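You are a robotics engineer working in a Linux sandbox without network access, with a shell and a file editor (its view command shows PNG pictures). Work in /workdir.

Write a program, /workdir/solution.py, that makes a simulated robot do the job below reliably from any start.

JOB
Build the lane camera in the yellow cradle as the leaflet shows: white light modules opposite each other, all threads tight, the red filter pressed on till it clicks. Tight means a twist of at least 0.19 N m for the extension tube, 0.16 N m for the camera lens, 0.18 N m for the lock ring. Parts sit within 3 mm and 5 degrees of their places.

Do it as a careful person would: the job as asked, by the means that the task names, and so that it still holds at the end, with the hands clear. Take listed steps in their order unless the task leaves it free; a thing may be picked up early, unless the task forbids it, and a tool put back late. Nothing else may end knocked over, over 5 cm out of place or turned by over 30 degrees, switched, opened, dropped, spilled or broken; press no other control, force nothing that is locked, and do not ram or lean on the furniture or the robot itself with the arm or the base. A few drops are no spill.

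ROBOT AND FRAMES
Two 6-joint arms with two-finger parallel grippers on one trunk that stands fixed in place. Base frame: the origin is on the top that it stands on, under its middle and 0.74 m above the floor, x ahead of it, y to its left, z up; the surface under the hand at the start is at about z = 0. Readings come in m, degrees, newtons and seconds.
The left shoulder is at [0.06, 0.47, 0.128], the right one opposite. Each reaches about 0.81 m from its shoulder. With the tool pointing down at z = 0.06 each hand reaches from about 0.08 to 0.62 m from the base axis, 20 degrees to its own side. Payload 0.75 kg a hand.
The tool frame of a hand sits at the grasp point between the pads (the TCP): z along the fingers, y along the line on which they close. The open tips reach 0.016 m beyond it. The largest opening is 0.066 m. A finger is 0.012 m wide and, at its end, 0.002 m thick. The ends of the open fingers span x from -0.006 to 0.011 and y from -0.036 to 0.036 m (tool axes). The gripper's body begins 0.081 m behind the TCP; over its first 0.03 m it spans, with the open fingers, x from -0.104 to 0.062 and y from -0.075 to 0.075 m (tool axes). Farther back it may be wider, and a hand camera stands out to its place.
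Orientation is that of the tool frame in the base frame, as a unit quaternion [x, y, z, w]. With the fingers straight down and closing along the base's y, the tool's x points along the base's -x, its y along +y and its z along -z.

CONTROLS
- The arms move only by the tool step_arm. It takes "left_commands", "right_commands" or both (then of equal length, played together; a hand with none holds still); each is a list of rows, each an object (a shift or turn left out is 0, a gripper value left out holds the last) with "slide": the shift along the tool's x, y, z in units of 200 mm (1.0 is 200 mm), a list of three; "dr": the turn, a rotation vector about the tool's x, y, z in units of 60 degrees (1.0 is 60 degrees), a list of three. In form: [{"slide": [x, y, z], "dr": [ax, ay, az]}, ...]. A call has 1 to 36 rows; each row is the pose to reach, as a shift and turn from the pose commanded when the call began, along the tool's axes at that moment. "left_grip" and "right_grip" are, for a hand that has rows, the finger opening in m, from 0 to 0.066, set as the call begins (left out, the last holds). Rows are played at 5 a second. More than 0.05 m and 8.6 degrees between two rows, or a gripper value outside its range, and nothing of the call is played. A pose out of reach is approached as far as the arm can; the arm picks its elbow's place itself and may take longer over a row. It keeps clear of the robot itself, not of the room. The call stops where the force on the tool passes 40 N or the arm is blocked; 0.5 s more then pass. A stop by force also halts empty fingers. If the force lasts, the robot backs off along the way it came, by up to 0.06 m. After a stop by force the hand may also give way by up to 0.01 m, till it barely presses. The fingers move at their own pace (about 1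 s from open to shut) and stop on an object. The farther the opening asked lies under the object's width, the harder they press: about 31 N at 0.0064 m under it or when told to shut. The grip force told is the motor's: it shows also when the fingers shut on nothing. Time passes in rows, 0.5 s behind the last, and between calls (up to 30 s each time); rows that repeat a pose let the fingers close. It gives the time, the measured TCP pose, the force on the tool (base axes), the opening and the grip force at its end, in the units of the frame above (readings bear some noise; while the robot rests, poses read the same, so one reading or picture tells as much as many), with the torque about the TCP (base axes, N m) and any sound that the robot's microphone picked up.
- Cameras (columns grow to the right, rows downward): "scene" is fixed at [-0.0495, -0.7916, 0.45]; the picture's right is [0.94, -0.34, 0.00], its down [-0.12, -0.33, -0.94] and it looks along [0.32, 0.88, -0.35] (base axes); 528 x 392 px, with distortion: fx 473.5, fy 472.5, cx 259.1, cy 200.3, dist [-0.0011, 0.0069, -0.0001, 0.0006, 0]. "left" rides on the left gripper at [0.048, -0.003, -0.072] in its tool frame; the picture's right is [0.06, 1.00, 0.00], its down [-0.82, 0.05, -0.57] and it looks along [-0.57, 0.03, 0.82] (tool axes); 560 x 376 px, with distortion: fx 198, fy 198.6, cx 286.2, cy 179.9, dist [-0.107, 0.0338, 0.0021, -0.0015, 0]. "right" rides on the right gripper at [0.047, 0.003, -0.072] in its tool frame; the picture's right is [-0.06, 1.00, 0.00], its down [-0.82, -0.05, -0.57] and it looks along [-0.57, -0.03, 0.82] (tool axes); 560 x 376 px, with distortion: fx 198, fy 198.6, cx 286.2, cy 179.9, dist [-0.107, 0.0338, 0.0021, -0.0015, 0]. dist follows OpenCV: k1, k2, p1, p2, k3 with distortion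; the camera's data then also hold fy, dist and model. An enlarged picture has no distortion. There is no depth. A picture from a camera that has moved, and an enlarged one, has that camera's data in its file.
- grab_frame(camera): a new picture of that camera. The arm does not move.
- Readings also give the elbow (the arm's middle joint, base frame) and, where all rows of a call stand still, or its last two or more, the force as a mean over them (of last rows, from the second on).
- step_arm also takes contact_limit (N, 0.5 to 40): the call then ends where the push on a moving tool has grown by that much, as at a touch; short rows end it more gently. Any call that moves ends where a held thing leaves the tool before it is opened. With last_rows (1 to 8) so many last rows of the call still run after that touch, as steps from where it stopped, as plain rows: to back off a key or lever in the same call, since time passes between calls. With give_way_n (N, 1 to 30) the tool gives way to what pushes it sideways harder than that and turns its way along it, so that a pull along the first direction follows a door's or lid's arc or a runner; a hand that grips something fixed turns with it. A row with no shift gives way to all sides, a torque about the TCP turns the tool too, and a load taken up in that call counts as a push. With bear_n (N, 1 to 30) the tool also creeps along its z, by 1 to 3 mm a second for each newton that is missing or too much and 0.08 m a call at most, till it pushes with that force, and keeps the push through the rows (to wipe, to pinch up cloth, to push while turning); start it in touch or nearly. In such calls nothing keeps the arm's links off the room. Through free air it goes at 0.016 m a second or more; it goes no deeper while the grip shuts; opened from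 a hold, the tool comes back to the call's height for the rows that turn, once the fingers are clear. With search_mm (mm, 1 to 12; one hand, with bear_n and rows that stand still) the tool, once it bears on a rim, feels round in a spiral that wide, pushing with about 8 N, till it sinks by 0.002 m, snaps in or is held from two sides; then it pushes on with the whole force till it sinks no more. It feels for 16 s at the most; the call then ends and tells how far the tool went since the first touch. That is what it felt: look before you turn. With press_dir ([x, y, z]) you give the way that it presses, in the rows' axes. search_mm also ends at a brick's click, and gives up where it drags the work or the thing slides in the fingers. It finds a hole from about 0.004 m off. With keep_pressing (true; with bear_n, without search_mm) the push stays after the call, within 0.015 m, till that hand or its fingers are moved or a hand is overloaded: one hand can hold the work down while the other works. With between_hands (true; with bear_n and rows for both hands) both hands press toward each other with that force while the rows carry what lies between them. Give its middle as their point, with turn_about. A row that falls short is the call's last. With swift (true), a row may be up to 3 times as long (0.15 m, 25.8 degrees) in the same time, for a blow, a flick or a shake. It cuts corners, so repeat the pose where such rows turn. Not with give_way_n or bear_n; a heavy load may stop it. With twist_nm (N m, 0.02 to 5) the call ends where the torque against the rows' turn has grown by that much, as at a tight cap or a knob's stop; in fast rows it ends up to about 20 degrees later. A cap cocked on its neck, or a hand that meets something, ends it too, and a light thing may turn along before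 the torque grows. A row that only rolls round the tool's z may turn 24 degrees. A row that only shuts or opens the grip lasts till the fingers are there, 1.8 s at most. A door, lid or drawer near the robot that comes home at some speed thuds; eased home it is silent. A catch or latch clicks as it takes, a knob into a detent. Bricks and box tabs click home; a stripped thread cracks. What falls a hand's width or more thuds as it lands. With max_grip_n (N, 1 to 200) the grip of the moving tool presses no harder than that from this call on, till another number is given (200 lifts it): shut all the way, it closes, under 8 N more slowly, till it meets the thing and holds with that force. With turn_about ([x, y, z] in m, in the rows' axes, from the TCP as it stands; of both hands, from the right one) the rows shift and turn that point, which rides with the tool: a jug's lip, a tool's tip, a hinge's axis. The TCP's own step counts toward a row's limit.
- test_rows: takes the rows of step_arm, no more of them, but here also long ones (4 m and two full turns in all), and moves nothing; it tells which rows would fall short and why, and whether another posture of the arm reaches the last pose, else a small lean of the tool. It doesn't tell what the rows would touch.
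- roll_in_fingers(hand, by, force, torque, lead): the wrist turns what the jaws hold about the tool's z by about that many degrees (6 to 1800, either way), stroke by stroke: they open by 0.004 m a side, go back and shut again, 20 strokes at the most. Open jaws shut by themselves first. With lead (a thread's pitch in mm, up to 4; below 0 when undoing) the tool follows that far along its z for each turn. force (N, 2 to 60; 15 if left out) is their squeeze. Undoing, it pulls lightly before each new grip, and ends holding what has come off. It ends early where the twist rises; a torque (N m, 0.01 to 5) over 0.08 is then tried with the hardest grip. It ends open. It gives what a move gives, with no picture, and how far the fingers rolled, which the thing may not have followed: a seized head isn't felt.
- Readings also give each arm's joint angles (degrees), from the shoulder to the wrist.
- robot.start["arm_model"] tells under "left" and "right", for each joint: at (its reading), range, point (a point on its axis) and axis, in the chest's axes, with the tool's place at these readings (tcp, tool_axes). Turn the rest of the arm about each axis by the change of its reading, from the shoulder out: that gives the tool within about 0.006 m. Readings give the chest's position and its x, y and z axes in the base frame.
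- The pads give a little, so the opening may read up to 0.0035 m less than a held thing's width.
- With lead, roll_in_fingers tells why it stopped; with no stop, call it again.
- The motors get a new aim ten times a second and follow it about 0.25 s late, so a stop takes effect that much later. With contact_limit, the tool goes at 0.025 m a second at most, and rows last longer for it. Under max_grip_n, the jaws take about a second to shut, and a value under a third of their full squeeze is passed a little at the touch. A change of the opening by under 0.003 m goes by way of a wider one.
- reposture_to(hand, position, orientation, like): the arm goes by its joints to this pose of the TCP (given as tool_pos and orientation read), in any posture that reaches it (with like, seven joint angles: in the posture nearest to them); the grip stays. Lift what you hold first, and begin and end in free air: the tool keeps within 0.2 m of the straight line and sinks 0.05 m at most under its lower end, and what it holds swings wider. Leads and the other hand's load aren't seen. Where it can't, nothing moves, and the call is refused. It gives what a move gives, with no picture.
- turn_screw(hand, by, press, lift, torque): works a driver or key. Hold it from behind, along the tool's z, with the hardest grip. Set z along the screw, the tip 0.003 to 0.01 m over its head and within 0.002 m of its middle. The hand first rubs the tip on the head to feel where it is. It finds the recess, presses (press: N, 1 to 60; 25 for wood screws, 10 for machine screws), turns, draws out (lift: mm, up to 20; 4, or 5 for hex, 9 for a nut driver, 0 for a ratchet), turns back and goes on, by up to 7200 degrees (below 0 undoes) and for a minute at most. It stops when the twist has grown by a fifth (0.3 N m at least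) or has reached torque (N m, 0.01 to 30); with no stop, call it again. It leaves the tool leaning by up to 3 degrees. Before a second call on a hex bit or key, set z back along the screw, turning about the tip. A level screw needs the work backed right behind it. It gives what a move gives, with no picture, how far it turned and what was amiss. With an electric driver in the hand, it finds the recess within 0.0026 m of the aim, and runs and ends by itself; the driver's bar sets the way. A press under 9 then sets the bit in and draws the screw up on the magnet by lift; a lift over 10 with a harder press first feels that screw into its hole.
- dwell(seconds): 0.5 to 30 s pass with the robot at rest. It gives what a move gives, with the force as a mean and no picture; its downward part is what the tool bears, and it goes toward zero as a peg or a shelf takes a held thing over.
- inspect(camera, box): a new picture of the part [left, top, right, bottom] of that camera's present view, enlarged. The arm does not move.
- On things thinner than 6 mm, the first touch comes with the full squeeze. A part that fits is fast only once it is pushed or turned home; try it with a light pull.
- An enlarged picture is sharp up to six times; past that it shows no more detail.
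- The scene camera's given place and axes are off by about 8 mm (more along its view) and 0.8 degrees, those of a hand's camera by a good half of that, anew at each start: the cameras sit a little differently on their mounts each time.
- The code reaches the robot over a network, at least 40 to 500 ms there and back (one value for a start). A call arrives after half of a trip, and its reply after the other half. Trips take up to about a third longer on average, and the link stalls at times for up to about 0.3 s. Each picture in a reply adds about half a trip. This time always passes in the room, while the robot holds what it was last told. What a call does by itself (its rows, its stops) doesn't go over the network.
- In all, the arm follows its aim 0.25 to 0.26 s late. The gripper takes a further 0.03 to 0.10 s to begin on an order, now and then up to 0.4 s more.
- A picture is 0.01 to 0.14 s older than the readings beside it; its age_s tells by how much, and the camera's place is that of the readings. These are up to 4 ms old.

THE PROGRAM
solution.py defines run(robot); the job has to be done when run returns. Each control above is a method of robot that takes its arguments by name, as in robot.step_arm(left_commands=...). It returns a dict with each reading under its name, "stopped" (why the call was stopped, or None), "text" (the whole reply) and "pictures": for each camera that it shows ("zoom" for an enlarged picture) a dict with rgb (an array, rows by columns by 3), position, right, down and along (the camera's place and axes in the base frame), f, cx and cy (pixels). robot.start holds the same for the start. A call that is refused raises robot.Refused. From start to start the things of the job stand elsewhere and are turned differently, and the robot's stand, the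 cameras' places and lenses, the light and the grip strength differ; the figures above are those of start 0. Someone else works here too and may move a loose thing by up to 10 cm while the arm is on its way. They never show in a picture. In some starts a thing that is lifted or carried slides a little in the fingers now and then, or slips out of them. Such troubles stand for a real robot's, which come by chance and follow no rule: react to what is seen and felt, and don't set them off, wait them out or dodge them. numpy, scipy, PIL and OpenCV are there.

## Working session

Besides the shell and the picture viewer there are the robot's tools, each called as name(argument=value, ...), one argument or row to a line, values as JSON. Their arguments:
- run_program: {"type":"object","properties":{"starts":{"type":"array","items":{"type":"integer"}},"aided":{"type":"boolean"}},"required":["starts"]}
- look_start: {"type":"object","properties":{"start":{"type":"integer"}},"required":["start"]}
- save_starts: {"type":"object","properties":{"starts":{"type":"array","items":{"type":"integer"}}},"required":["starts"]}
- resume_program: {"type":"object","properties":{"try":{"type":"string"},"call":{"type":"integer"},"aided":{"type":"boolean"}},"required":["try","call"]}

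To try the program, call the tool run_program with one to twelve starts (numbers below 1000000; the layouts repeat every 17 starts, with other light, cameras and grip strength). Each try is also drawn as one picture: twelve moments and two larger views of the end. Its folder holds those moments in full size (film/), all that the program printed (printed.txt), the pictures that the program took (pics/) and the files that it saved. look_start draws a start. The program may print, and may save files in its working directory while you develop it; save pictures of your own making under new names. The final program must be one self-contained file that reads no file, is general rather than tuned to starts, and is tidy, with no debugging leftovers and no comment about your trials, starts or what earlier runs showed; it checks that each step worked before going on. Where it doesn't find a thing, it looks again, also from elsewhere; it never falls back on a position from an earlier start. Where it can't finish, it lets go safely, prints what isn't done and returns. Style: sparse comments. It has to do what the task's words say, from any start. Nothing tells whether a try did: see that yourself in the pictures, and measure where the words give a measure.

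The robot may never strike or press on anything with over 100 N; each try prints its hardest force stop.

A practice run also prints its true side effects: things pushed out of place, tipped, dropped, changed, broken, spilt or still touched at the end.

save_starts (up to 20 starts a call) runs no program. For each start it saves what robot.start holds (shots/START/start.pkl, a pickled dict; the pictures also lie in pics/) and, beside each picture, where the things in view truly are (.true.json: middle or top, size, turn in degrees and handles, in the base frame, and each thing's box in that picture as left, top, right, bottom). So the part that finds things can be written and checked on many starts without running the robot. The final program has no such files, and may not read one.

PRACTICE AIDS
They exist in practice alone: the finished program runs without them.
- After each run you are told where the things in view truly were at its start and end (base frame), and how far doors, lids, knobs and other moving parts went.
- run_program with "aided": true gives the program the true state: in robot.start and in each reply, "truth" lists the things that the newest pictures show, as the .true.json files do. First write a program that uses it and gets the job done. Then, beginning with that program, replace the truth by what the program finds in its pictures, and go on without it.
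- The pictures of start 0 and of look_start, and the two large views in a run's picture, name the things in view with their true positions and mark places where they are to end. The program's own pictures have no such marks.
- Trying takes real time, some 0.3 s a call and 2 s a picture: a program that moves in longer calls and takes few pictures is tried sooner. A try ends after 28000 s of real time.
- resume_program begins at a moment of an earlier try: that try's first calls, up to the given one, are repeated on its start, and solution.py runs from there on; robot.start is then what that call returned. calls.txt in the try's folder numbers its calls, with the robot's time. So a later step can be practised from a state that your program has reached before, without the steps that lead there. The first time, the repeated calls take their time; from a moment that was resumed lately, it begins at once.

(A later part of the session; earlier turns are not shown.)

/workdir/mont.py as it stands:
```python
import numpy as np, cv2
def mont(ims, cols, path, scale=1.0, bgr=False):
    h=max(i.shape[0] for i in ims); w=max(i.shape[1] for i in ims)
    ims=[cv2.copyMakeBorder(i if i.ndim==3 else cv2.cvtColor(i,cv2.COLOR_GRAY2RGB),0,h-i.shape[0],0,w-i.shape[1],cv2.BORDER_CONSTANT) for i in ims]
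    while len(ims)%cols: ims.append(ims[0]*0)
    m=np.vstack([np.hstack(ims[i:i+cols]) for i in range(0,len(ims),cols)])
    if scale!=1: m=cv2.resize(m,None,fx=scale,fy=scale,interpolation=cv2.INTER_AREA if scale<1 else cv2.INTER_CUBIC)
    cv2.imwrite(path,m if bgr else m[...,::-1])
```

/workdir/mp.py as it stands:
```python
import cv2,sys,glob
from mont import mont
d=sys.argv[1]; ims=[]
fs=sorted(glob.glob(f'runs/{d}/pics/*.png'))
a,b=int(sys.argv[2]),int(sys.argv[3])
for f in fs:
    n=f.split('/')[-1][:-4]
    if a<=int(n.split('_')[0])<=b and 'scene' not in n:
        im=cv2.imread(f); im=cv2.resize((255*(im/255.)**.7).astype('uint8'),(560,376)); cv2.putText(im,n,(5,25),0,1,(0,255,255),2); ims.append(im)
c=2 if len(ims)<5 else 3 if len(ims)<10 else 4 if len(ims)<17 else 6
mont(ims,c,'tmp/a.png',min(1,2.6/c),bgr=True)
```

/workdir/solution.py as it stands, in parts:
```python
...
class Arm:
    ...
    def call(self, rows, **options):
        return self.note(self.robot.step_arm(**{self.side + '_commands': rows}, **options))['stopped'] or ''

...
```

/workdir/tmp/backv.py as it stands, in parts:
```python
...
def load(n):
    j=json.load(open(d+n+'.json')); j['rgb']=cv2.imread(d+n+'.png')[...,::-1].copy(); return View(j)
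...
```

run_program(
  starts=[290,291,292,293,294,295,300,301,302,303,304,305],
  aided=false,
)

```text
start 290: the program ran to its end; ended at 1122 s after 703 calls; force stops 0; side effects: none; picture: runs/033_start290/film.png
truly, at the start (base frame, m): camera body middle [0.203, 0.154, 0.026], turned -50.0 degrees; ring light housing middle [0.091, -0.152, 0.014], turned 83.0 degrees; white light module middle [0.156, -0.344, 0.011], turned 74.0 degrees; red light module middle [0.105, -0.28, 0.011], turned -26.0 degrees; red light module middle [0.174, 0.033, 0.011], turned -110.0 degrees; white light module middle [0.214, -0.065, 0.011], turned 61.0 degrees; red light module middle [0.438, -0.273, 0.011], turned 133.0 degrees; red light module middle [0.378, -0.223, 0.011], turned 132.0 degrees; window cover middle [0.337, -0.109, 0.008], turned -94.0 degrees; extension tube middle [0.378, 0.042, 0.012], turned -160.0 degrees; camera lens middle [0.383, 0.175, 0.044], turned -66.0 degrees; lock ring middle [0.131, -0.024, 0.007], turned -2.0 degrees; red filter middle [0.099, 0.184, 0.009], turned -152.0 degrees; module holder middle [0.25, -0.26, 0.005], turned -90.0 degrees; leaflet middle [0.543, 0.027, 0.133], turned -92.0 degrees; optics holder middle [0.27, 0.28, 0.005], turned -90.0 degrees
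truly, at the end (base frame, m): camera body middle [0.26, 0.03, 0.034], turned -91.0 degrees; ring light housing middle [0.26, 0.03, 0.118], turned -148.0 degrees; white light module middle [0.261, -0.008, 0.119], turned 135.0 degrees; red light module middle [0.295, 0.012, 0.119], turned 49.0 degrees; red light module middle [0.227, 0.048, 0.119], turned -60.0 degrees; white light module middle [0.26, 0.068, 0.119], turned 61.0 degrees; red light module middle [0.228, 0.01, 0.119], turned 154.0 degrees; red light module middle [0.293, 0.051, 0.119], turned 24.0 degrees; window cover middle [0.26, 0.03, 0.14], turned 24.0 degrees; extension tube middle [0.26, 0.03, 0.067], turned -153.0 degrees; camera lens middle [0.26, 0.03, 0.117], turned -61.0 degrees; lock ring middle [0.26, 0.03, 0.154], turned 81.0 degrees; red filter middle [0.26, 0.03, 0.165], turned -121.0 degrees; steel nest pin middle [0.196, -0.436, 0.041], turned -90.0 degrees; steel nest pin middle [0.25, -0.436, 0.041], turned -90.0 degrees; brass datum pin middle [0.304, -0.436, 0.041], turned -90.0 degrees
The camera is built.

start 291: the program ran to its end; ended at 1345 s after 736 calls; force stops 0; side effects: none; picture: runs/033_start291/film.png
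truly, at the start (base frame, m): camera body middle [0.201, 0.118, 0.026], turned 95.0 degrees; ring light housing middle [0.201, -0.062, 0.014], turned -91.0 degrees; white light module middle [0.572, -0.168, 0.011], turned 53.0 degrees; red light module middle [0.06, -0.067, 0.011], turned -35.0 degrees; red light module middle [0.469, -0.226, 0.011], turned -82.0 degrees; white light module middle [0.434, -0.141, 0.011], turned 124.0 degrees; red light module middle [0.189, -0.192, 0.011], turned 122.0 degrees; red light module middle [0.135, -0.25, 0.011], turned -17.0 degrees; window cover middle [0.399, -0.016, 0.008], turned -140.0 degrees; extension tube middle [0.251, 0.053, 0.013], turned -164.0 degrees; camera lens middle [0.38, 0.166, 0.044], turned -27.0 degrees; lock ring middle [0.274, 0.248, 0.007], turned -84.0 degrees; red filter middle [0.16, 0.329, 0.009], turned 22.0 degrees; optics holder middle [0.32, 0.33, 0.005], turned -90.0 degrees; module holder middle [0.3, -0.21, 0.005], turned -90.0 degrees; leaflet middle [0.59, 0.158, 0.133], turned -90.0 degrees
truly, at the end (base frame, m): camera body middle [0.31, 0.08, 0.034], turned 89.0 degrees; ring light housing middle [0.309, 0.08, 0.118], turned -84.0 degrees; white light module middle [0.313, 0.042, 0.119], turned 89.0 degrees; red light module middle [0.34, 0.103, 0.119], turned -118.0 degrees; red light module middle [0.344, 0.065, 0.119], turned 16.0 degrees; white light module middle [0.305, 0.118, 0.119], turned 174.0 degrees; red light module middle [0.278, 0.058, 0.119], turned 61.0 degrees; red light module middle [0.274, 0.096, 0.119], turned 34.0 degrees; window cover middle [0.31, 0.08, 0.14], turned -19.0 degrees; extension tube middle [0.31, 0.08, 0.067], turned 141.0 degrees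; camera lens middle [0.31, 0.08, 0.117], turned -7.0 degrees; lock ring middle [0.31, 0.08, 0.154], turned -125.0 degrees; red filter middle [0.31, 0.08, 0.165], turned -23.0 degrees; steel nest pin middle [0.246, -0.386, 0.041], turned -90.0 degrees; steel nest pin middle [0.3, -0.44, 0.041], turned -90.0 degrees; steel nest pin middle [0.3, -0.386, 0.041], turned -90.0 degrees
Trying again: the white light module is not where it was
Trying again: the red light module has slipped in the fingers
The camera is built.

start 292: the program ran to its end; ended at 1271 s after 648 calls; force stops 0; side effects: none; picture: runs/033_start292/film.png
truly, at the start (base frame, m): camera body middle [0.258, 0.193, 0.026], turned 5.0 degrees; ring light housing middle [0.197, -0.05, 0.014], turned -92.0 degrees; white light module middle [0.132, -0.221, 0.011], turned 133.0 degrees; red light module middle [0.403, -0.167, 0.011], turned 83.0 degrees; white light module middle [0.095, -0.09, 0.011], turned -47.0 degrees; red light module middle [0.12, 0.057, 0.011], turned 165.0 degrees; red light module middle [0.375, 0.089, 0.011], turned 147.0 degrees; window cover middle [0.335, -0.068, 0.008], turned -87.0 degrees; extension tube middle [0.148, 0.158, 0.012], turned -98.0 degrees; camera lens middle [0.242, 0.372, 0.024], turned -141.0 degrees; lock ring middle [0.078, 0.154, 0.007], turned 128.0 degrees; red filter middle [0.264, 0.262, 0.009], turned -169.0 degrees; steel nest pin middle [0.304, -0.494, 0.041], turned -90.0 degrees; brass datum pin middle [0.304, -0.386, 0.041], turned -90.0 degrees; steel nest pin middle [0.25, -0.494, 0.041], turned -90.0 degrees; pin holder middle [0.25, -0.44, 0.009], turned -90.0 degrees
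truly, at the end (base frame, m): camera body middle [0.26, 0.08, 0.034], turned 0.0 degrees; ring light housing middle [0.26, 0.08, 0.118], turned -81.0 degrees; white light module middle [0.266, 0.043, 0.119], turned -24.0 degrees; red light module middle [0.29, 0.104, 0.119], turned 71.0 degrees; red light module middle [0.23, 0.057, 0.119], turned -43.0 degrees; white light module middle [0.255, 0.118, 0.119], turned -53.0 degrees; red light module middle [0.224, 0.095, 0.119], turned -21.0 degrees; red light module middle [0.296, 0.066, 0.119], turned -172.0 degrees; window cover middle [0.26, 0.08, 0.14], turned -45.0 degrees; extension tube middle [0.26, 0.08, 0.067], turned -66.0 degrees; camera lens middle [0.26, 0.08, 0.117], turned -70.0 degrees; lock ring middle [0.26, 0.08, 0.154], turned 147.0 degrees; red filter middle [0.26, 0.08, 0.165], turned -169.0 degrees; steel nest pin middle [0.25, -0.44, 0.041], turned -90.0 degrees; steel nest pin middle [0.25, -0.386, 0.041], turned -90.0 degrees; steel nest pin middle [0.196, -0.386, 0.041], turned -90.0 degrees
The camera is built.

start 293: the program ran to its end; ended at 1188 s after 701 calls; force stops 0; side effects: none; picture: runs/033_start293/film.png
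truly, at the start (base frame, m): camera body middle [0.113, 0.184, 0.026], turned 17.0 degrees; ring light housing middle [0.166, -0.075, 0.014], turned -179.0 degrees; white light module middle [0.422, 0.136, 0.011], turned 81.0 degrees; red light module middle [0.427, -0.063, 0.011], turned -65.0 degrees; red light module middle [0.102, 0.109, 0.011], turned 169.0 degrees; white light module middle [0.385, 0.061, 0.011], turned 97.0 degrees; red light module middle [0.399, -0.294, 0.011], turned -141.0 degrees; red light module middle [0.145, -0.165, 0.011], turned 76.0 degrees; window cover middle [0.332, -0.081, 0.008], turned 99.0 degrees; extension tube middle [0.195, 0.107, 0.012], turned -101.0 degrees; camera lens middle [0.226, 0.038, 0.044], turned -82.0 degrees; lock ring middle [0.283, 0.43, 0.007], turned -13.0 degrees; red filter middle [0.566, 0.362, 0.009], turned -48.0 degrees; module holder middle [0.3, -0.21, 0.005], turned -90.0 degrees; leaflet middle [0.573, 0.094, 0.133], turned -96.0 degrees; optics holder middle [0.32, 0.33, 0.005], turned -90.0 degrees
truly, at the end (base frame, m): camera body middle [0.31, 0.08, 0.034], turned -1.0 degrees; ring light housing middle [0.31, 0.08, 0.118], turned -170.0 degrees; white light module middle [0.334, 0.051, 0.119], turned 93.0 degrees; red light module middle [0.272, 0.074, 0.119], turned 52.0 degrees; red light module middle [0.322, 0.117, 0.119], turned 148.0 degrees; white light module middle [0.284, 0.11, 0.119], turned 92.0 degrees; red light module middle [0.296, 0.045, 0.119], turned -115.0 degrees; red light module middle [0.347, 0.088, 0.119], turned 164.0 degrees; window cover middle [0.309, 0.08, 0.14], turned 108.0 degrees; extension tube middle [0.31, 0.08, 0.067], turned -79.0 degrees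; camera lens middle [0.31, 0.08, 0.117], turned -121.0 degrees; lock ring middle [0.31, 0.08, 0.154], turned -70.0 degrees; red filter middle [0.31, 0.08, 0.165], turned -153.0 degrees; steel nest pin middle [0.246, -0.386, 0.041], turned -90.0 degrees; steel nest pin middle [0.3, -0.44, 0.041], turned -90.0 degrees; steel nest pin middle [0.3, -0.386, 0.041], turned -90.0 degrees
Trying again: the white light module is not where it was
Trying again: the fingers did not close on the lock ring
The camera is built.

start 294: the program ran to its end; ended at 1373 s after 692 calls; force stops 0; side effects: none; picture: runs/033_start294/film.png
truly, at the start (base frame, m): camera body middle [0.385, 0.183, 0.026], turned 22.0 degrees; ring light housing middle [0.142, -0.053, 0.014], turned -91.0 degrees; white light module middle [0.034, -0.109, 0.011], turned 146.0 degrees; red light module middle [0.368, -0.243, 0.011], turned -78.0 degrees; red light module middle [0.109, -0.284, 0.011], turned 135.0 degrees; white light module middle [0.335, 0.098, 0.011], turned 40.0 degrees; red light module middle [0.415, -0.273, 0.011], turned 38.0 degrees; red light module middle [0.261, -0.372, 0.011], turned -171.0 degrees; window cover middle [0.339, -0.101, 0.008], turned -86.0 degrees; extension tube middle [0.252, 0.384, 0.012], turned 104.0 degrees; camera lens middle [0.268, 0.154, 0.044], turned -151.0 degrees; lock ring middle [0.096, 0.115, 0.007], turned -22.0 degrees; red filter middle [0.348, 0.013, 0.009], turned 51.0 degrees; optics holder middle [0.27, 0.28, 0.005], turned -90.0 degrees; module holder middle [0.25, -0.26, 0.005], turned -90.0 degrees; leaflet middle [0.539, 0.03, 0.133], turned -90.0 degrees
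truly, at the end (base frame, m): camera body middle [0.26, 0.03, 0.034], turned -1.0 degrees; ring light housing middle [0.26, 0.031, 0.118], turned -73.0 degrees; white light module middle [0.271, -0.006, 0.119], turned 177.0 degrees; red light module middle [0.223, 0.039, 0.119], turned -151.0 degrees; red light module middle [0.297, 0.022, 0.119], turned 46.0 degrees; white light module middle [0.248, 0.067, 0.119], turned 84.0 degrees; red light module middle [0.234, 0.002, 0.119], turned 70.0 degrees; red light module middle [0.285, 0.059, 0.119], turned -4.0 degrees; window cover middle [0.26, 0.031, 0.14], turned -49.0 degrees; extension tube middle [0.26, 0.03, 0.067], turned 52.0 degrees; camera lens middle [0.26, 0.03, 0.117], turned -145.0 degrees; lock ring middle [0.26, 0.03, 0.154], turned -3.0 degrees; red filter middle [0.26, 0.03, 0.165], turned 39.0 degrees; steel nest pin middle [0.196, -0.436, 0.041], turned -90.0 degrees; steel nest pin middle [0.25, -0.436, 0.041], turned -90.0 degrees; brass datum pin middle [0.304, -0.436, 0.041], turned -90.0 degrees
Trying again: the extension tube has slipped in the fingers
The camera is built.

start 295: the program ran to its end; ended at 1100 s after 710 calls; force stops 0; side effects: none; picture: runs/033_start295/film.png
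truly, at the start (base frame, m): camera body middle [0.215, 0.107, 0.026], turned -89.0 degrees; ring light housing middle [0.112, 0.171, 0.014], turned 6.0 degrees; white light module middle [0.11, 0.055, 0.011], turned -51.0 degrees; red light module middle [0.452, 0.024, 0.011], turned -88.0 degrees; red light module middle [0.122, -0.095, 0.011], turned -124.0 degrees; white light module middle [0.216, 0.167, 0.011], turned 137.0 degrees; red light module middle [0.189, -0.123, 0.011], turned 97.0 degrees; red light module middle [0.268, 0.378, 0.011], turned 55.0 degrees; window cover middle [0.398, 0.122, 0.008], turned 94.0 degrees; extension tube middle [0.393, 0.459, 0.012], turned -108.0 degrees; camera lens middle [0.172, 0.284, 0.044], turned -97.0 degrees; lock ring middle [0.302, 0.173, 0.007], turned -91.0 degrees; red filter middle [0.239, 0.226, 0.009], turned 43.0 degrees; module holder middle [0.3, -0.01, 0.005], turned -90.0 degrees; steel nest pin middle [0.3, -0.186, 0.041], turned -90.0 degrees; steel nest pin middle [0.246, -0.186, 0.041], turned -90.0 degrees
truly, at the end (base frame, m): ring light housing middle [0.31, 0.28, 0.118], turned 49.0 degrees; white light module middle [0.272, 0.287, 0.119], turned -46.0 degrees; red light module middle [0.335, 0.309, 0.119], turned -9.0 degrees; red light module middle [0.297, 0.316, 0.119], turned -105.0 degrees; white light module middle [0.347, 0.273, 0.119], turned -143.0 degrees; red light module middle [0.322, 0.243, 0.119], turned -51.0 degrees; red light module middle [0.285, 0.251, 0.119], turned 104.0 degrees; window cover middle [0.31, 0.28, 0.14], turned 91.0 degrees; camera lens middle [0.31, 0.28, 0.117], turned -63.0 degrees; lock ring middle [0.31, 0.28, 0.154], turned -88.0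 degrees; red filter middle [0.31, 0.28, 0.165], turned -12.0 degrees; steel nest pin middle [0.246, -0.294, 0.041], turned -90.0 degrees; steel nest pin middle [0.3, -0.294, 0.041], turned -90.0 degrees; nest base middle [0.31, -0.5, 0.024], turned -90.0 degrees; steel nest pin middle [0.354, -0.294, 0.041], turned -90.0 degrees; steel nest pin middle [0.3, -0.24, 0.041], turned -90.0 degrees
Trying again: the red light module has slipped in the fingers
Trying again: the red light module has slipped in the fingers
The camera is built.

start 300: the program ran to its end; ended at 1544 s after 1000 calls; force stops 0; side effects: none; picture: runs/033_start300/film.png
truly, at the start (base frame, m): camera body middle [0.427, 0.33, 0.026], turned -176.0 degrees; ring light housing middle [0.143, -0.052, 0.014], turned -33.0 degrees; white light module middle [0.379, -0.015, 0.011], turned -163.0 degrees; red light module middle [0.351, -0.386, 0.011], turned 135.0 degrees; white light module middle [0.405, 0.058, 0.011], turned -174.0 degrees; red light module middle [0.453, -0.324, 0.011], turned 21.0 degrees; red light module middle [0.072, -0.163, 0.011], turned 98.0 degrees; window cover middle [0.39, -0.176, 0.008], turned -162.0 degrees; extension tube middle [0.295, 0.125, 0.012], turned 138.0 degrees; camera lens middle [0.105, 0.112, 0.044], turned 127.0 degrees; lock ring middle [0.35, 0.35, 0.007], turned -73.0 degrees; red filter middle [0.508, 0.23, 0.009], turned -64.0 degrees; optics holder middle [0.32, 0.23, 0.005], turned -90.0 degrees; leaflet middle [0.591, -0.03, 0.133], turned -88.0 degrees; module holder middle [0.3, -0.31, 0.005], turned -90.0 degrees; brass datum pin middle [0.354, -0.486, 0.041], turned -90.0 degrees
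truly, at the end (base frame, m): camera body middle [0.31, -0.02, 0.034], turned -180.0 degrees; ring light housing middle [0.311, -0.019, 0.118], turned -50.0 degrees; white light module middle [0.335, -0.049, 0.119], turned 74.0 degrees; red light module middle [0.324, 0.017, 0.119], turned 113.0 degrees; red light module middle [0.348, -0.012, 0.119], turned 99.0 degrees; white light module middle [0.286, 0.01, 0.119], turned 140.0 degrees; red light module middle [0.273, -0.026, 0.119], turned 31.0 degrees; red light module middle [0.297, -0.055, 0.119], turned 81.0 degrees; window cover middle [0.31, -0.02, 0.14], turned -151.0 degrees; extension tube middle [0.31, -0.02, 0.067], turned 144.0 degrees; camera lens middle [0.31, -0.02, 0.117], turned 80.0 degrees; lock ring middle [0.31, -0.02, 0.154], turned -123.0 degrees; red filter middle [0.31, -0.018, 0.17], turned -19.0 degrees; steel nest pin middle [0.246, -0.486, 0.041], turned -90.0 degrees; steel nest pin middle [0.3, -0.486, 0.041], turned -90.0 degrees; brass datum pin middle [0.354, -0.486, 0.041], turned -90.0 degrees
Trying again: the white light module has slipped in the fingers
Trying again: the white light module is not where it was
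Trying again: the red light module has slipped in the fingers
Trying again: the red filter has slipped in the fingers
Trying again: row 8 steps farther than a row can; nothing moved
Trying again: the filter does not click
Trying again: the filter does not click
Trying again: the filter does not click
Trying again: the filter does not click
Trying again: the filter does not click
Trying again: the filter does not click
Trying again: the filter does not click
Trying again: the filter does not click
Giving up: repeated tries have failed. Not fitted: red filter

start 301: the program ran to its end; ended at 1229 s after 665 calls; force stops 0; side effects: none; picture: runs/033_start301/film.png
truly, at the start (base frame, m): camera body middle [0.161, 0.093, 0.026], turned 1.0 degrees; ring light housing middle [0.14, -0.034, 0.014], turned 122.0 degrees; white light module middle [0.491, -0.307, 0.011], turned -44.0 degrees; red light module middle [0.276, -0.174, 0.011], turned -154.0 degrees; red light module middle [0.429, -0.209, 0.011], turned -29.0 degrees; white light module middle [0.437, -0.372, 0.011], turned -60.0 degrees; red light module middle [0.291, -0.111, 0.011], turned 56.0 degrees; red light module middle [0.203, -0.198, 0.011], turned 67.0 degrees; window cover middle [0.391, -0.098, 0.008], turned 91.0 degrees; extension tube middle [0.076, 0.128, 0.012], turned 91.0 degrees; camera lens middle [0.367, 0.154, 0.044], turned -55.0 degrees; lock ring middle [0.304, 0.402, 0.007], turned 85.0 degrees; red filter middle [0.28, -0.064, 0.009], turned -6.0 degrees; optics holder middle [0.32, 0.28, 0.005], turned -90.0 degrees; leaflet middle [0.589, 0.058, 0.133], turned -93.0 degrees; module holder middle [0.3, -0.26, 0.005], turned -90.0 degrees
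truly, at the end (base frame, m): camera body middle [0.31, 0.03, 0.034], turned 0.0 degrees; ring light housing middle [0.311, 0.03, 0.118], turned 120.0 degrees; white light module middle [0.292, -0.003, 0.119], turned 2.0 degrees; red light module middle [0.349, 0.03, 0.119], turned 29.0 degrees; red light module middle [0.33, -0.003, 0.119], turned 18.0 degrees; white light module middle [0.33, 0.063, 0.119], turned 45.0 degrees; red light module middle [0.291, 0.063, 0.119], turned 103.0 degrees; red light module middle [0.272, 0.03, 0.119], turned 11.0 degrees; window cover middle [0.311, 0.03, 0.14], turned 105.0 degrees; extension tube middle [0.31, 0.03, 0.067], turned 113.0 degrees; camera lens middle [0.31, 0.03, 0.117], turned -65.0 degrees; lock ring middle [0.31, 0.03, 0.154], turned -2.0 degrees; red filter middle [0.31, 0.03, 0.165], turned 54.0 degrees; steel nest pin middle [0.246, -0.436, 0.041], turned -90.0 degrees; steel nest pin middle [0.3, -0.436, 0.041], turned -90.0 degrees; steel nest pin middle [0.3, -0.49, 0.041], turned -90.0 degrees
Trying again: the red light module is not where it was
The camera is built.

start 302: the program ran to its end; ended at 1090 s after 549 calls; force stops 0; side effects: none; picture: runs/033_start302/film.png
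truly, at the start (base frame, m): camera body middle [0.101, -0.139, 0.026], turned 82.0 degrees; ring light housing middle [0.134, -0.029, 0.014], turned 174.0 degrees; white light module middle [0.359, -0.352, 0.011], turned -57.0 degrees; red light module middle [0.387, -0.299, 0.011], turned 98.0 degrees; red light module middle [0.028, -0.173, 0.011], turned 8.0 degrees; white light module middle [0.21, -0.155, 0.011], turned -110.0 degrees; red light module middle [0.154, -0.248, 0.011], turned 64.0 degrees; red light module middle [0.21, -0.196, 0.011], turned -104.0 degrees; window cover middle [0.357, -0.176, 0.008], turned 105.0 degrees; extension tube middle [0.257, 0.349, 0.012], turned 32.0 degrees; camera lens middle [0.385, 0.135, 0.044], turned 99.0 degrees; lock ring middle [0.364, 0.043, 0.007], turned -30.0 degrees; red filter middle [0.265, 0.124, 0.009], turned -118.0 degrees; module holder middle [0.25, -0.31, 0.005], turned -90.0 degrees; leaflet middle [0.55, -0.035, 0.133], turned -90.0 degrees; optics holder middle [0.27, 0.23, 0.005], turned -90.0 degrees
truly, at the end (base frame, m): camera body middle [0.26, -0.02, 0.034], turned 90.0 degrees; ring light housing middle [0.261, -0.02, 0.118], turned 115.0 degrees; white light module middle [0.239, -0.051, 0.119], turned -20.0 degrees; red light module middle [0.222, -0.016, 0.119], turned 32.0 degrees; red light module middle [0.277, -0.054, 0.119], turned 16.0 degrees; white light module middle [0.283, 0.012, 0.119], turned -175.0 degrees; red light module middle [0.245, 0.016, 0.119], turned 120.0 degrees; red light module middle [0.299, -0.023, 0.119], turned -140.0 degrees; window cover middle [0.261, -0.02, 0.14], turned 117.0 degrees; extension tube middle [0.26, -0.02, 0.067], turned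 24.0 degrees; camera lens middle [0.26, -0.02, 0.117], turned 89.0 degrees; lock ring middle [0.26, -0.02, 0.154], turned 109.0 degrees; red filter middle [0.26, -0.02, 0.165], turned -118.0 degrees; module holder middle [0.25, -0.31, 0.005], turned -90.0 degrees; steel nest pin middle [0.196, -0.486, 0.041], turned -90.0 degrees; steel nest pin middle [0.25, -0.486, 0.041], turned -90.0 degrees
The camera is built.

start 303: the program ran to its end; ended at 1290 s after 693 calls; force stops 0; side effects: none; picture: runs/033_start303/film.png
truly, at the start (base frame, m): camera body middle [0.111, 0.001, 0.026], turned 35.0 degrees; ring light housing middle [0.229, -0.152, 0.014], turned -100.0 degrees; white light module middle [0.248, 0.001, 0.011], turned -89.0 degrees; red light module middle [0.394, -0.393, 0.011], turned -146.0 degrees; red light module middle [0.419, 0.078, 0.011], turned 78.0 degrees; white light module middle [0.202, 0.071, 0.011], turned 105.0 degrees; red light module middle [0.324, -0.417, 0.011], turned -62.0 degrees; window cover middle [0.37, -0.174, 0.008], turned 97.0 degrees; extension tube middle [0.109, 0.161, 0.012], turned -53.0 degrees; camera lens middle [0.495, 0.226, 0.02], turned -117.0 degrees; lock ring middle [0.277, 0.092, 0.007], turned -162.0 degrees; red filter middle [0.59, 0.19, 0.009], turned 8.0 degrees; module holder middle [0.3, -0.31, 0.005], turned -90.0 degrees; brass datum pin middle [0.354, -0.486, 0.041], turned -90.0 degrees; steel nest pin middle [0.3, -0.486, 0.041], turned -90.0 degrees; leaflet middle [0.561, -0.102, 0.133], turned -90.0 degrees
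truly, at the end (base frame, m): camera body middle [0.31, -0.02, 0.034], turned 89.0 degrees; ring light housing middle [0.31, -0.02, 0.118], turned -102.0 degrees; white light module middle [0.302, -0.058, 0.119], turned 170.0 degrees; red light module middle [0.339, -0.046, 0.119], turned -38.0 degrees; red light module middle [0.282, 0.005, 0.119], turned -145.0 degrees; white light module middle [0.319, 0.017, 0.119], turned 93.0 degrees; red light module middle [0.274, -0.032, 0.119], turned 103.0 degrees; red light module middle [0.347, -0.008, 0.119], turned -87.0 degrees; window cover middle [0.311, -0.02, 0.14], turned 109.0 degrees; extension tube middle [0.31, -0.02, 0.067], turned -29.0 degrees; camera lens middle [0.31, -0.02, 0.117], turned 118.0 degrees; lock ring middle [0.31, -0.02, 0.154], turned 171.0 degrees; red filter middle [0.31, -0.02, 0.165], turned -66.0 degrees; steel nest pin middle [0.246, -0.486, 0.041], turned -90.0 degrees; steel nest pin middle [0.3, -0.486, 0.041], turned -90.0 degrees; brass datum pin middle [0.354, -0.486, 0.041], turned -90.0 degrees
Trying again: the camera body is not where it was
The camera is built.

start 304: the program ran to its end; ended at 1156 s after 718 calls; force stops 0; side effects: none; picture: runs/033_start304/film.png
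truly, at the start (base frame, m): camera body middle [0.2, -0.033, 0.026], turned 72.0 degrees; ring light housing middle [0.146, -0.152, 0.014], turned 10.0 degrees; white light module middle [0.12, -0.282, 0.011], turned 42.0 degrees; red light module middle [0.201, 0.046, 0.011], turned -79.0 degrees; red light module middle [0.196, -0.327, 0.011], turned -31.0 degrees; white light module middle [0.497, -0.212, 0.011], turned -88.0 degrees; red light module middle [0.24, -0.129, 0.011], turned 74.0 degrees; red light module middle [0.421, -0.397, 0.011], turned 17.0 degrees; window cover middle [0.387, -0.108, 0.008], turned -64.0 degrees; extension tube middle [0.112, 0.197, 0.012], turned 60.0 degrees; camera lens middle [0.437, 0.197, 0.02], turned -116.0 degrees; lock ring middle [0.286, 0.171, 0.007], turned -122.0 degrees; red filter middle [0.37, 0.196, 0.009], turned 61.0 degrees; optics holder middle [0.334, 0.316, 0.005], turned -79.0 degrees; module holder middle [0.3, -0.26, 0.005], turned -90.0 degrees; leaflet middle [0.585, 0.066, 0.133], turned -87.0 degrees
truly, at the end (base frame, m): camera body middle [0.31, 0.03, 0.034], turned 89.0 degrees; ring light housing middle [0.31, 0.03, 0.118], turned 25.0 degrees; white light module middle [0.307, -0.008, 0.119], turned 52.0 degrees; red light module middle [0.345, 0.046, 0.119], turned -6.0 degrees; red light module middle [0.276, 0.014, 0.119], turned -65.0 degrees; white light module middle [0.313, 0.068, 0.119], turned -19.0 degrees; red light module middle [0.279, 0.052, 0.119], turned 156.0 degrees; red light module middle [0.342, 0.008, 0.119], turned -65.0 degrees; window cover middle [0.31, 0.03, 0.14], turned -55.0 degrees; extension tube middle [0.31, 0.03, 0.067], turned 80.0 degrees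; camera lens middle [0.31, 0.03, 0.117], turned -67.0 degrees; lock ring middle [0.31, 0.03, 0.154], turned 177.0 degrees; red filter middle [0.31, 0.03, 0.165], turned 46.0 degrees; steel nest pin middle [0.246, -0.436, 0.041], turned -90.0 degrees; steel nest pin middle [0.3, -0.436, 0.041], turned -90.0 degrees; steel nest pin middle [0.3, -0.49, 0.041], turned -90.0 degrees
The camera is built.

start 305: the program ran to its end; ended at 1208 s after 709 calls; force stops 0; side effects: none; picture: runs/033_start305/film.png
truly, at the start (base frame, m): camera body middle [0.14, -0.074, 0.026], turned -173.0 degrees; ring light housing middle [0.255, -0.118, 0.014], turned -93.0 degrees; white light module middle [0.42, -0.371, 0.011], turned 54.0 degrees; red light module middle [0.268, -0.364, 0.011], turned 70.0 degrees; red light module middle [0.444, -0.209, 0.011], turned 3.0 degrees; white light module middle [0.097, -0.238, 0.011], turned -112.0 degrees; red light module middle [0.502, -0.214, 0.011], turned 91.0 degrees; window cover middle [0.391, -0.099, 0.008], turned -102.0 degrees; extension tube middle [0.189, 0.041, 0.012], turned 107.0 degrees; camera lens middle [0.45, 0.313, 0.019], turned 102.0 degrees; lock ring middle [0.417, 0.027, 0.007], turned -84.0 degrees; red filter middle [0.233, 0.199, 0.009], turned 138.0 degrees; leaflet middle [0.58, 0.093, 0.133], turned -90.0 degrees; module holder middle [0.3, -0.26, 0.005], turned -90.0 degrees; steel nest pin middle [0.3, -0.436, 0.041], turned -90.0 degrees; brass datum pin middle [0.354, -0.436, 0.041], turned -90.0 degrees
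truly, at the end (base frame, m): camera body middle [0.31, 0.03, 0.034], turned 179.0 degrees; ring light housing middle [0.31, 0.03, 0.118], turned -82.0 degrees; white light module middle [0.34, 0.053, 0.119], turned -59.0 degrees; red light module middle [0.346, 0.015, 0.119], turned -8.0 degrees; red light module middle [0.275, 0.044, 0.119], turned -31.0 degrees; white light module middle [0.281, 0.006, 0.119], turned -148.0 degrees; red light module middle [0.316, -0.008, 0.119], turned -71.0 degrees; red light module middle [0.305, 0.067, 0.119], turned 144.0 degrees; window cover middle [0.31, 0.029, 0.14], turned -78.0 degrees; extension tube middle [0.31, 0.03, 0.067], turned 128.0 degrees; camera lens middle [0.31, 0.03, 0.117], turned -133.0 degrees; lock ring middle [0.31, 0.03, 0.154], turned -117.0 degrees; red filter middle [0.31, 0.03, 0.165], turned 109.0 degrees; steel nest pin middle [0.246, -0.436, 0.041], turned -90.0 degrees; steel nest pin middle [0.3, -0.436, 0.041], turned -90.0 degrees; steel nest pin middle [0.3, -0.49, 0.041], turned -90.0 degrees
Trying again: the ring light housing is not where it was
The camera is built.
```

```bash
cd /workdir && cmp solution.py tmp/solution_v15.py && python3 - <<'E'
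import glob,json,os
fs=sorted(glob.glob('runs/033_start300/pics/*.json'))
for f in fs[-95:]:
    j=json.load(open(f)); print(os.path.basename(f)[:-5], [round(x,3) for x in j.get('position',[])], end=' | ')
E
echo; awk '$1>735 && $1<850' runs/033_start300/calls.txt | tr '\n' ';' | sed 's/ s / /g; s/step_arm/S/g; s/inspect/i/g'
```

```text
635_zoom [0.19, -0.038, 0.073] | 640_zoom [0.189, -0.039, 0.062] | 643_zoom [0.234, 0.051, 0.218] | 647_zoom [0.219, -0.267, 0.149] | 650_zoom [0.13, -0.168, 0.158] | 652_zoom [0.131, -0.17, 0.125] | 654_zoom [0.129, -0.17, 0.113] | 661_zoom [0.13, -0.169, 0.123] | 664_right [0.345, 0.051, 0.247] | 665_zoom [0.345, 0.051, 0.247] | 668_zoom [0.344, 0.054, 0.228] | 671_zoom [0.345, 0.053, 0.223] | 673_zoom [0.343, 0.051, 0.212] | 676_zoom [0.343, 0.052, 0.232] | 679_zoom [0.363, -0.211, 0.15] | 682_zoom [0.361, -0.21, 0.119] | 684_zoom [0.361, -0.207, 0.101] | 691_zoom [0.359, -0.209, 0.109] | 693_right [0.294, -0.062, 0.288] | 694_zoom [0.294, -0.062, 0.288] | 697_zoom [0.294, -0.063, 0.27] | 700_zoom [0.294, -0.062, 0.264] | 705_zoom [0.292, -0.064, 0.23] | 708_zoom [0.292, -0.063, 0.25] | 712_zoom [0.317, 0.384, 0.143] | 714_zoom [0.315, 0.384, 0.113] | 716_zoom [0.316, 0.384, 0.1] | 723_zoom [0.315, 0.383, 0.11] | 725_left [0.103, -0.093, 0.113] | 726_zoom [0.103, -0.093, 0.113] | 733_zoom [0.103, -0.091, 0.129] | 738_zoom [0.13, -0.157, 0.145] | 740_zoom [0.129, -0.155, 0.115] | 742_zoom [0.128, -0.156, 0.102] | 748_zoom [0.128, -0.158, 0.11] | 750_right [0.293, -0.064, 0.285] | 751_zoom [0.293, -0.064, 0.285] | 754_zoom [0.292, -0.066, 0.263] | 757_zoom [0.291, -0.066, 0.258] | 763_zoom [0.29, -0.068, 0.243] | 765_zoom [0.29, -0.067, 0.243] | 806_zoom [0.298, -0.069, 0.261] | 810_zoom [0.44, 0.273, 0.113] | 812_zoom [0.442, 0.277, 0.086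] | 814_zoom [0.44, 0.275, 0.074] | 818_zoom [0.438, 0.276, 0.078] | 823_left [0.422, 0.157, 0.309] | 824_zoom [0.422, 0.157, 0.309] | 828_zoom [0.427, 0.24, 0.164] | 830_zoom [0.426, 0.241, 0.132] | 832_zoom [0.429, 0.242, 0.122] | 837_zoom [0.427, 0.242, 0.124] | 839_left [0.145, -0.13, 0.13] | 840_zoom [0.145, -0.13, 0.13] | 846_zoom [0.148, -0.131, 0.131] | 851_zoom [0.132, -0.17, 0.144] | 853_zoom [0.13, -0.172, 0.118] | 855_zoom [0.131, -0.171, 0.103] | 860_zoom [0.13, -0.17, 0.113] | 862_right [0.295, -0.065, 0.288] | 863_zoom [0.295, -0.065, 0.288] | 866_zoom [0.296, -0.06, 0.272] | 869_zoom [0.296, -0.058, 0.268] | 874_zoom [0.295, -0.06, 0.263] | 883_zoom [0.291, -0.065, 0.296] | 885_zoom [0.291, -0.064, 0.272] | 887_zoom [0.292, -0.061, 0.264] | 901_zoom [0.291, -0.065, 0.296] | 903_zoom [0.29, -0.066, 0.27] | 905_zoom [0.289, -0.066, 0.258] | 910_zoom [0.29, -0.07, 0.279] | 912_right [0.29, -0.069, 0.281] | 913_zoom [0.29, -0.069, 0.282] | 916_zoom [0.289, -0.069, 0.264] | 919_zoom [0.288, -0.069, 0.258] | 926_zoom [0.288, -0.07, 0.249] | 935_zoom [0.293, -0.059, 0.298] | 938_zoom [0.294, -0.061, 0.276] | 940_zoom [0.293, -0.062, 0.264] | 944_zoom [0.294, -0.062, 0.286] | 946_right [0.293, -0.063, 0.28] | 947_zoom [0.293, -0.063, 0.28] | 949_zoom [0.295, -0.065, 0.267] | 951_zoom [0.292, -0.065, 0.265] | 953_zoom [0.289, -0.067, 0.254] | 964_zoom [0.291, -0.068, 0.303] | 967_zoom [0.289, -0.069, 0.273] | 969_zoom [0.289, -0.068, 0.26] | 984_zoom [0.289, -0.069, 0.298] | 986_zoom [0.288, -0.071, 0.268] | 988_zoom [0.288, -0.071, 0.257] | 992_zoom [0.286, -0.072, 0.28] | 994_right [0.287, -0.07, 0.28] | 995_zoom [0.287, -0.07, 0.28] | 998_zoom [0.286, -0.072, 0.262] | 
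736 1178.8 S;737 1181.9 S;738 1183.7 S;739 1185.2 S;740 1187.8 S;741 1189.2 S;742 1190.5 S;743 1191.9 S;744 1194.0 S;745 1195.2 S;746 1197.0 S;747 1198.2 S;748 1198.2 i;749 1203.2 S;750 1204.1 S;751 1209.0 S;752 1209.1 i;753 1210.5 S;754 1210.6 i;755 1212.0 S;756 1212.1 i;757 1213.5 S;758 1214.9 S;759 1216.1 S;760 1216.1 i;761 1219.4 S;762 1220.8 S;763 1223.4 S;764 1225.1 S;765 1225.2 grab_frame;766 1225.4 i;767 1227.2 S;768 1230.7 S;769 1230.8 i;770 1232.3 S;771 1232.3 i;772 1233.8 S;773 1233.9 i;774 1235.3 S;775 1236.7 S;776 1238.1 S;777 1239.2 S;778 1239.3 i;779 1246.6 S;780 1246.7 grab_frame;781 1247.0 i;782 1248.4 S;783 1249.8 S;784 1252.3 S;785 1253.7 S;786 1254.8 S;787 1254.9 i;788 1260.8 S;789 1262.0 S;790 1268.1 S;791 1268.2 i;792 1269.7 S;793 1269.8 i;794 1271.3 S;795 1271.3 i;796 1272.8 S;797 1274.1 S;798 1275.5 S;799 1276.7 S;800 1276.7 i;801 1280.2 S;802 1280.3 grab_frame;803 1280.8 i;804 1282.5 S;805 1283.9 S;806 1284.0 i;807 1285.7 S;808 1287.0 S;809 1287.1 i;810 1288.8 S;811 1290.2 S;812 1291.5 S;813 1294.3 S;814 1294.3 i;815 1297.3 S;816 1299.8 S;817 1302.4 S;818 1305.0 S;819 1306.3 S;820 1307.3 S;821 1308.1 S;822 1309.5 S;823 1309.5 i;824 1311.4 S;825 1311.5 i;826 1313.1 S;827 1313.2 i;828 1314.8 S;829 1316.5 S;830 1318.0 S;831 1320.6 S;832 1323.2 S;833 1325.7 S;834 1328.3 S;835 1329.7 S;836 1330.5 S;837 1331.2 S;838 1332.0 S;839 1333.4 S;840 1333.4 i;841 1335.3 S;842 1335.3 i;843 1337.0 S;844 1337.1 i;845 1338.8 S;846 1340.2 S;847 1341.5 S;848 1342.9 S;849 1343.0 i;
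```

```bash
cd /workdir && export OMP_NUM_THREADS=1 && python3 mp.py 033_start300 818 926 && cp tmp/a.png tmp/f300.png && python3 - <<'E'
import numpy as np
W={290:((.26,.03),(.261,-.008),(.26,.068)),291:((.31,.08),(.313,.042),(.305,.118)),292:((.26,.08),(.266,.043),(.255,.118)),
293:((.31,.08),(.334,.051),(.284,.11)),294:((.26,.03),(.271,-.006),(.248,.067)),295:((.31,.28),(.272,.287),(.347,.273)),
300:((.31,-.02),(.335,-.049),(.286,.01)),301:((.31,.03),(.292,-.003),(.33,.063)),302:((.26,-.02),(.239,-.051),(.283,.012)),
303:((.31,-.02),(.302,-.058),(.319,.017)),304:((.31,.03),(.307,-.008),(.313,.068)),305:((.31,.03),(.34,.053),(.281,.006))}
for k,(c,a,b) in W.items():
    c,a,b=map(np.array,(c,a,b)); print(k,'whites apart',round(1e3*np.linalg.norm(a-b),1),'mm, midpoint off axis',round(1e3*np.linalg.norm((a+b)/2-c),1),'mm')
E
cmp solution.py runs/033_start305/solution.py && echo "solution.py is the tested one"; grep -n "#" solution.py | wc -l; grep -n -i -E "truth|pickle|imwrite|open\(|trial|start [0-9]" solution.py
```

```text
290 whites apart 76.0 mm, midpoint off axis 0.5 mm
291 whites apart 76.4 mm, midpoint off axis 1.0 mm
292 whites apart 75.8 mm, midpoint off axis 0.7 mm
293 whites apart 77.3 mm, midpoint off axis 1.1 mm
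294 whites apart 76.5 mm, midpoint off axis 0.7 mm
295 whites apart 76.3 mm, midpoint off axis 0.5 mm
300 whites apart 76.7 mm, midpoint off axis 0.7 mm
301 whites apart 76.2 mm, midpoint off axis 1.0 mm
302 whites apart 76.8 mm, midpoint off axis 1.1 mm
303 whites apart 76.9 mm, midpoint off axis 0.7 mm
304 whites apart 76.2 mm, midpoint off axis 0.0 mm
305 whites apart 75.4 mm, midpoint off axis 0.7 mm
solution.py is the tested one
12
```

View /workdir/tmp/f300.png

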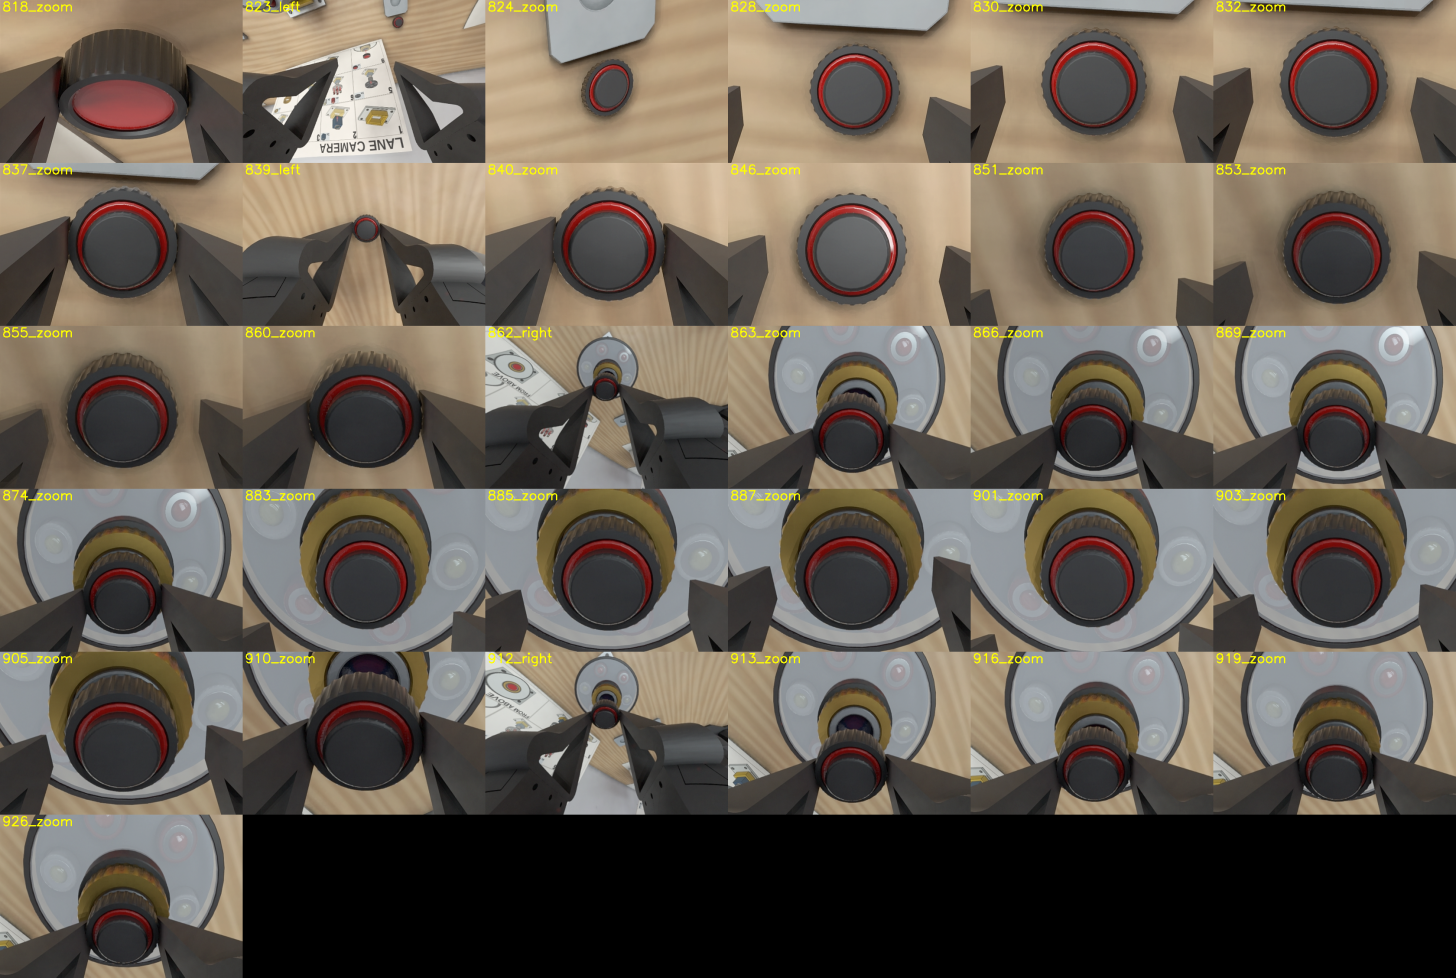

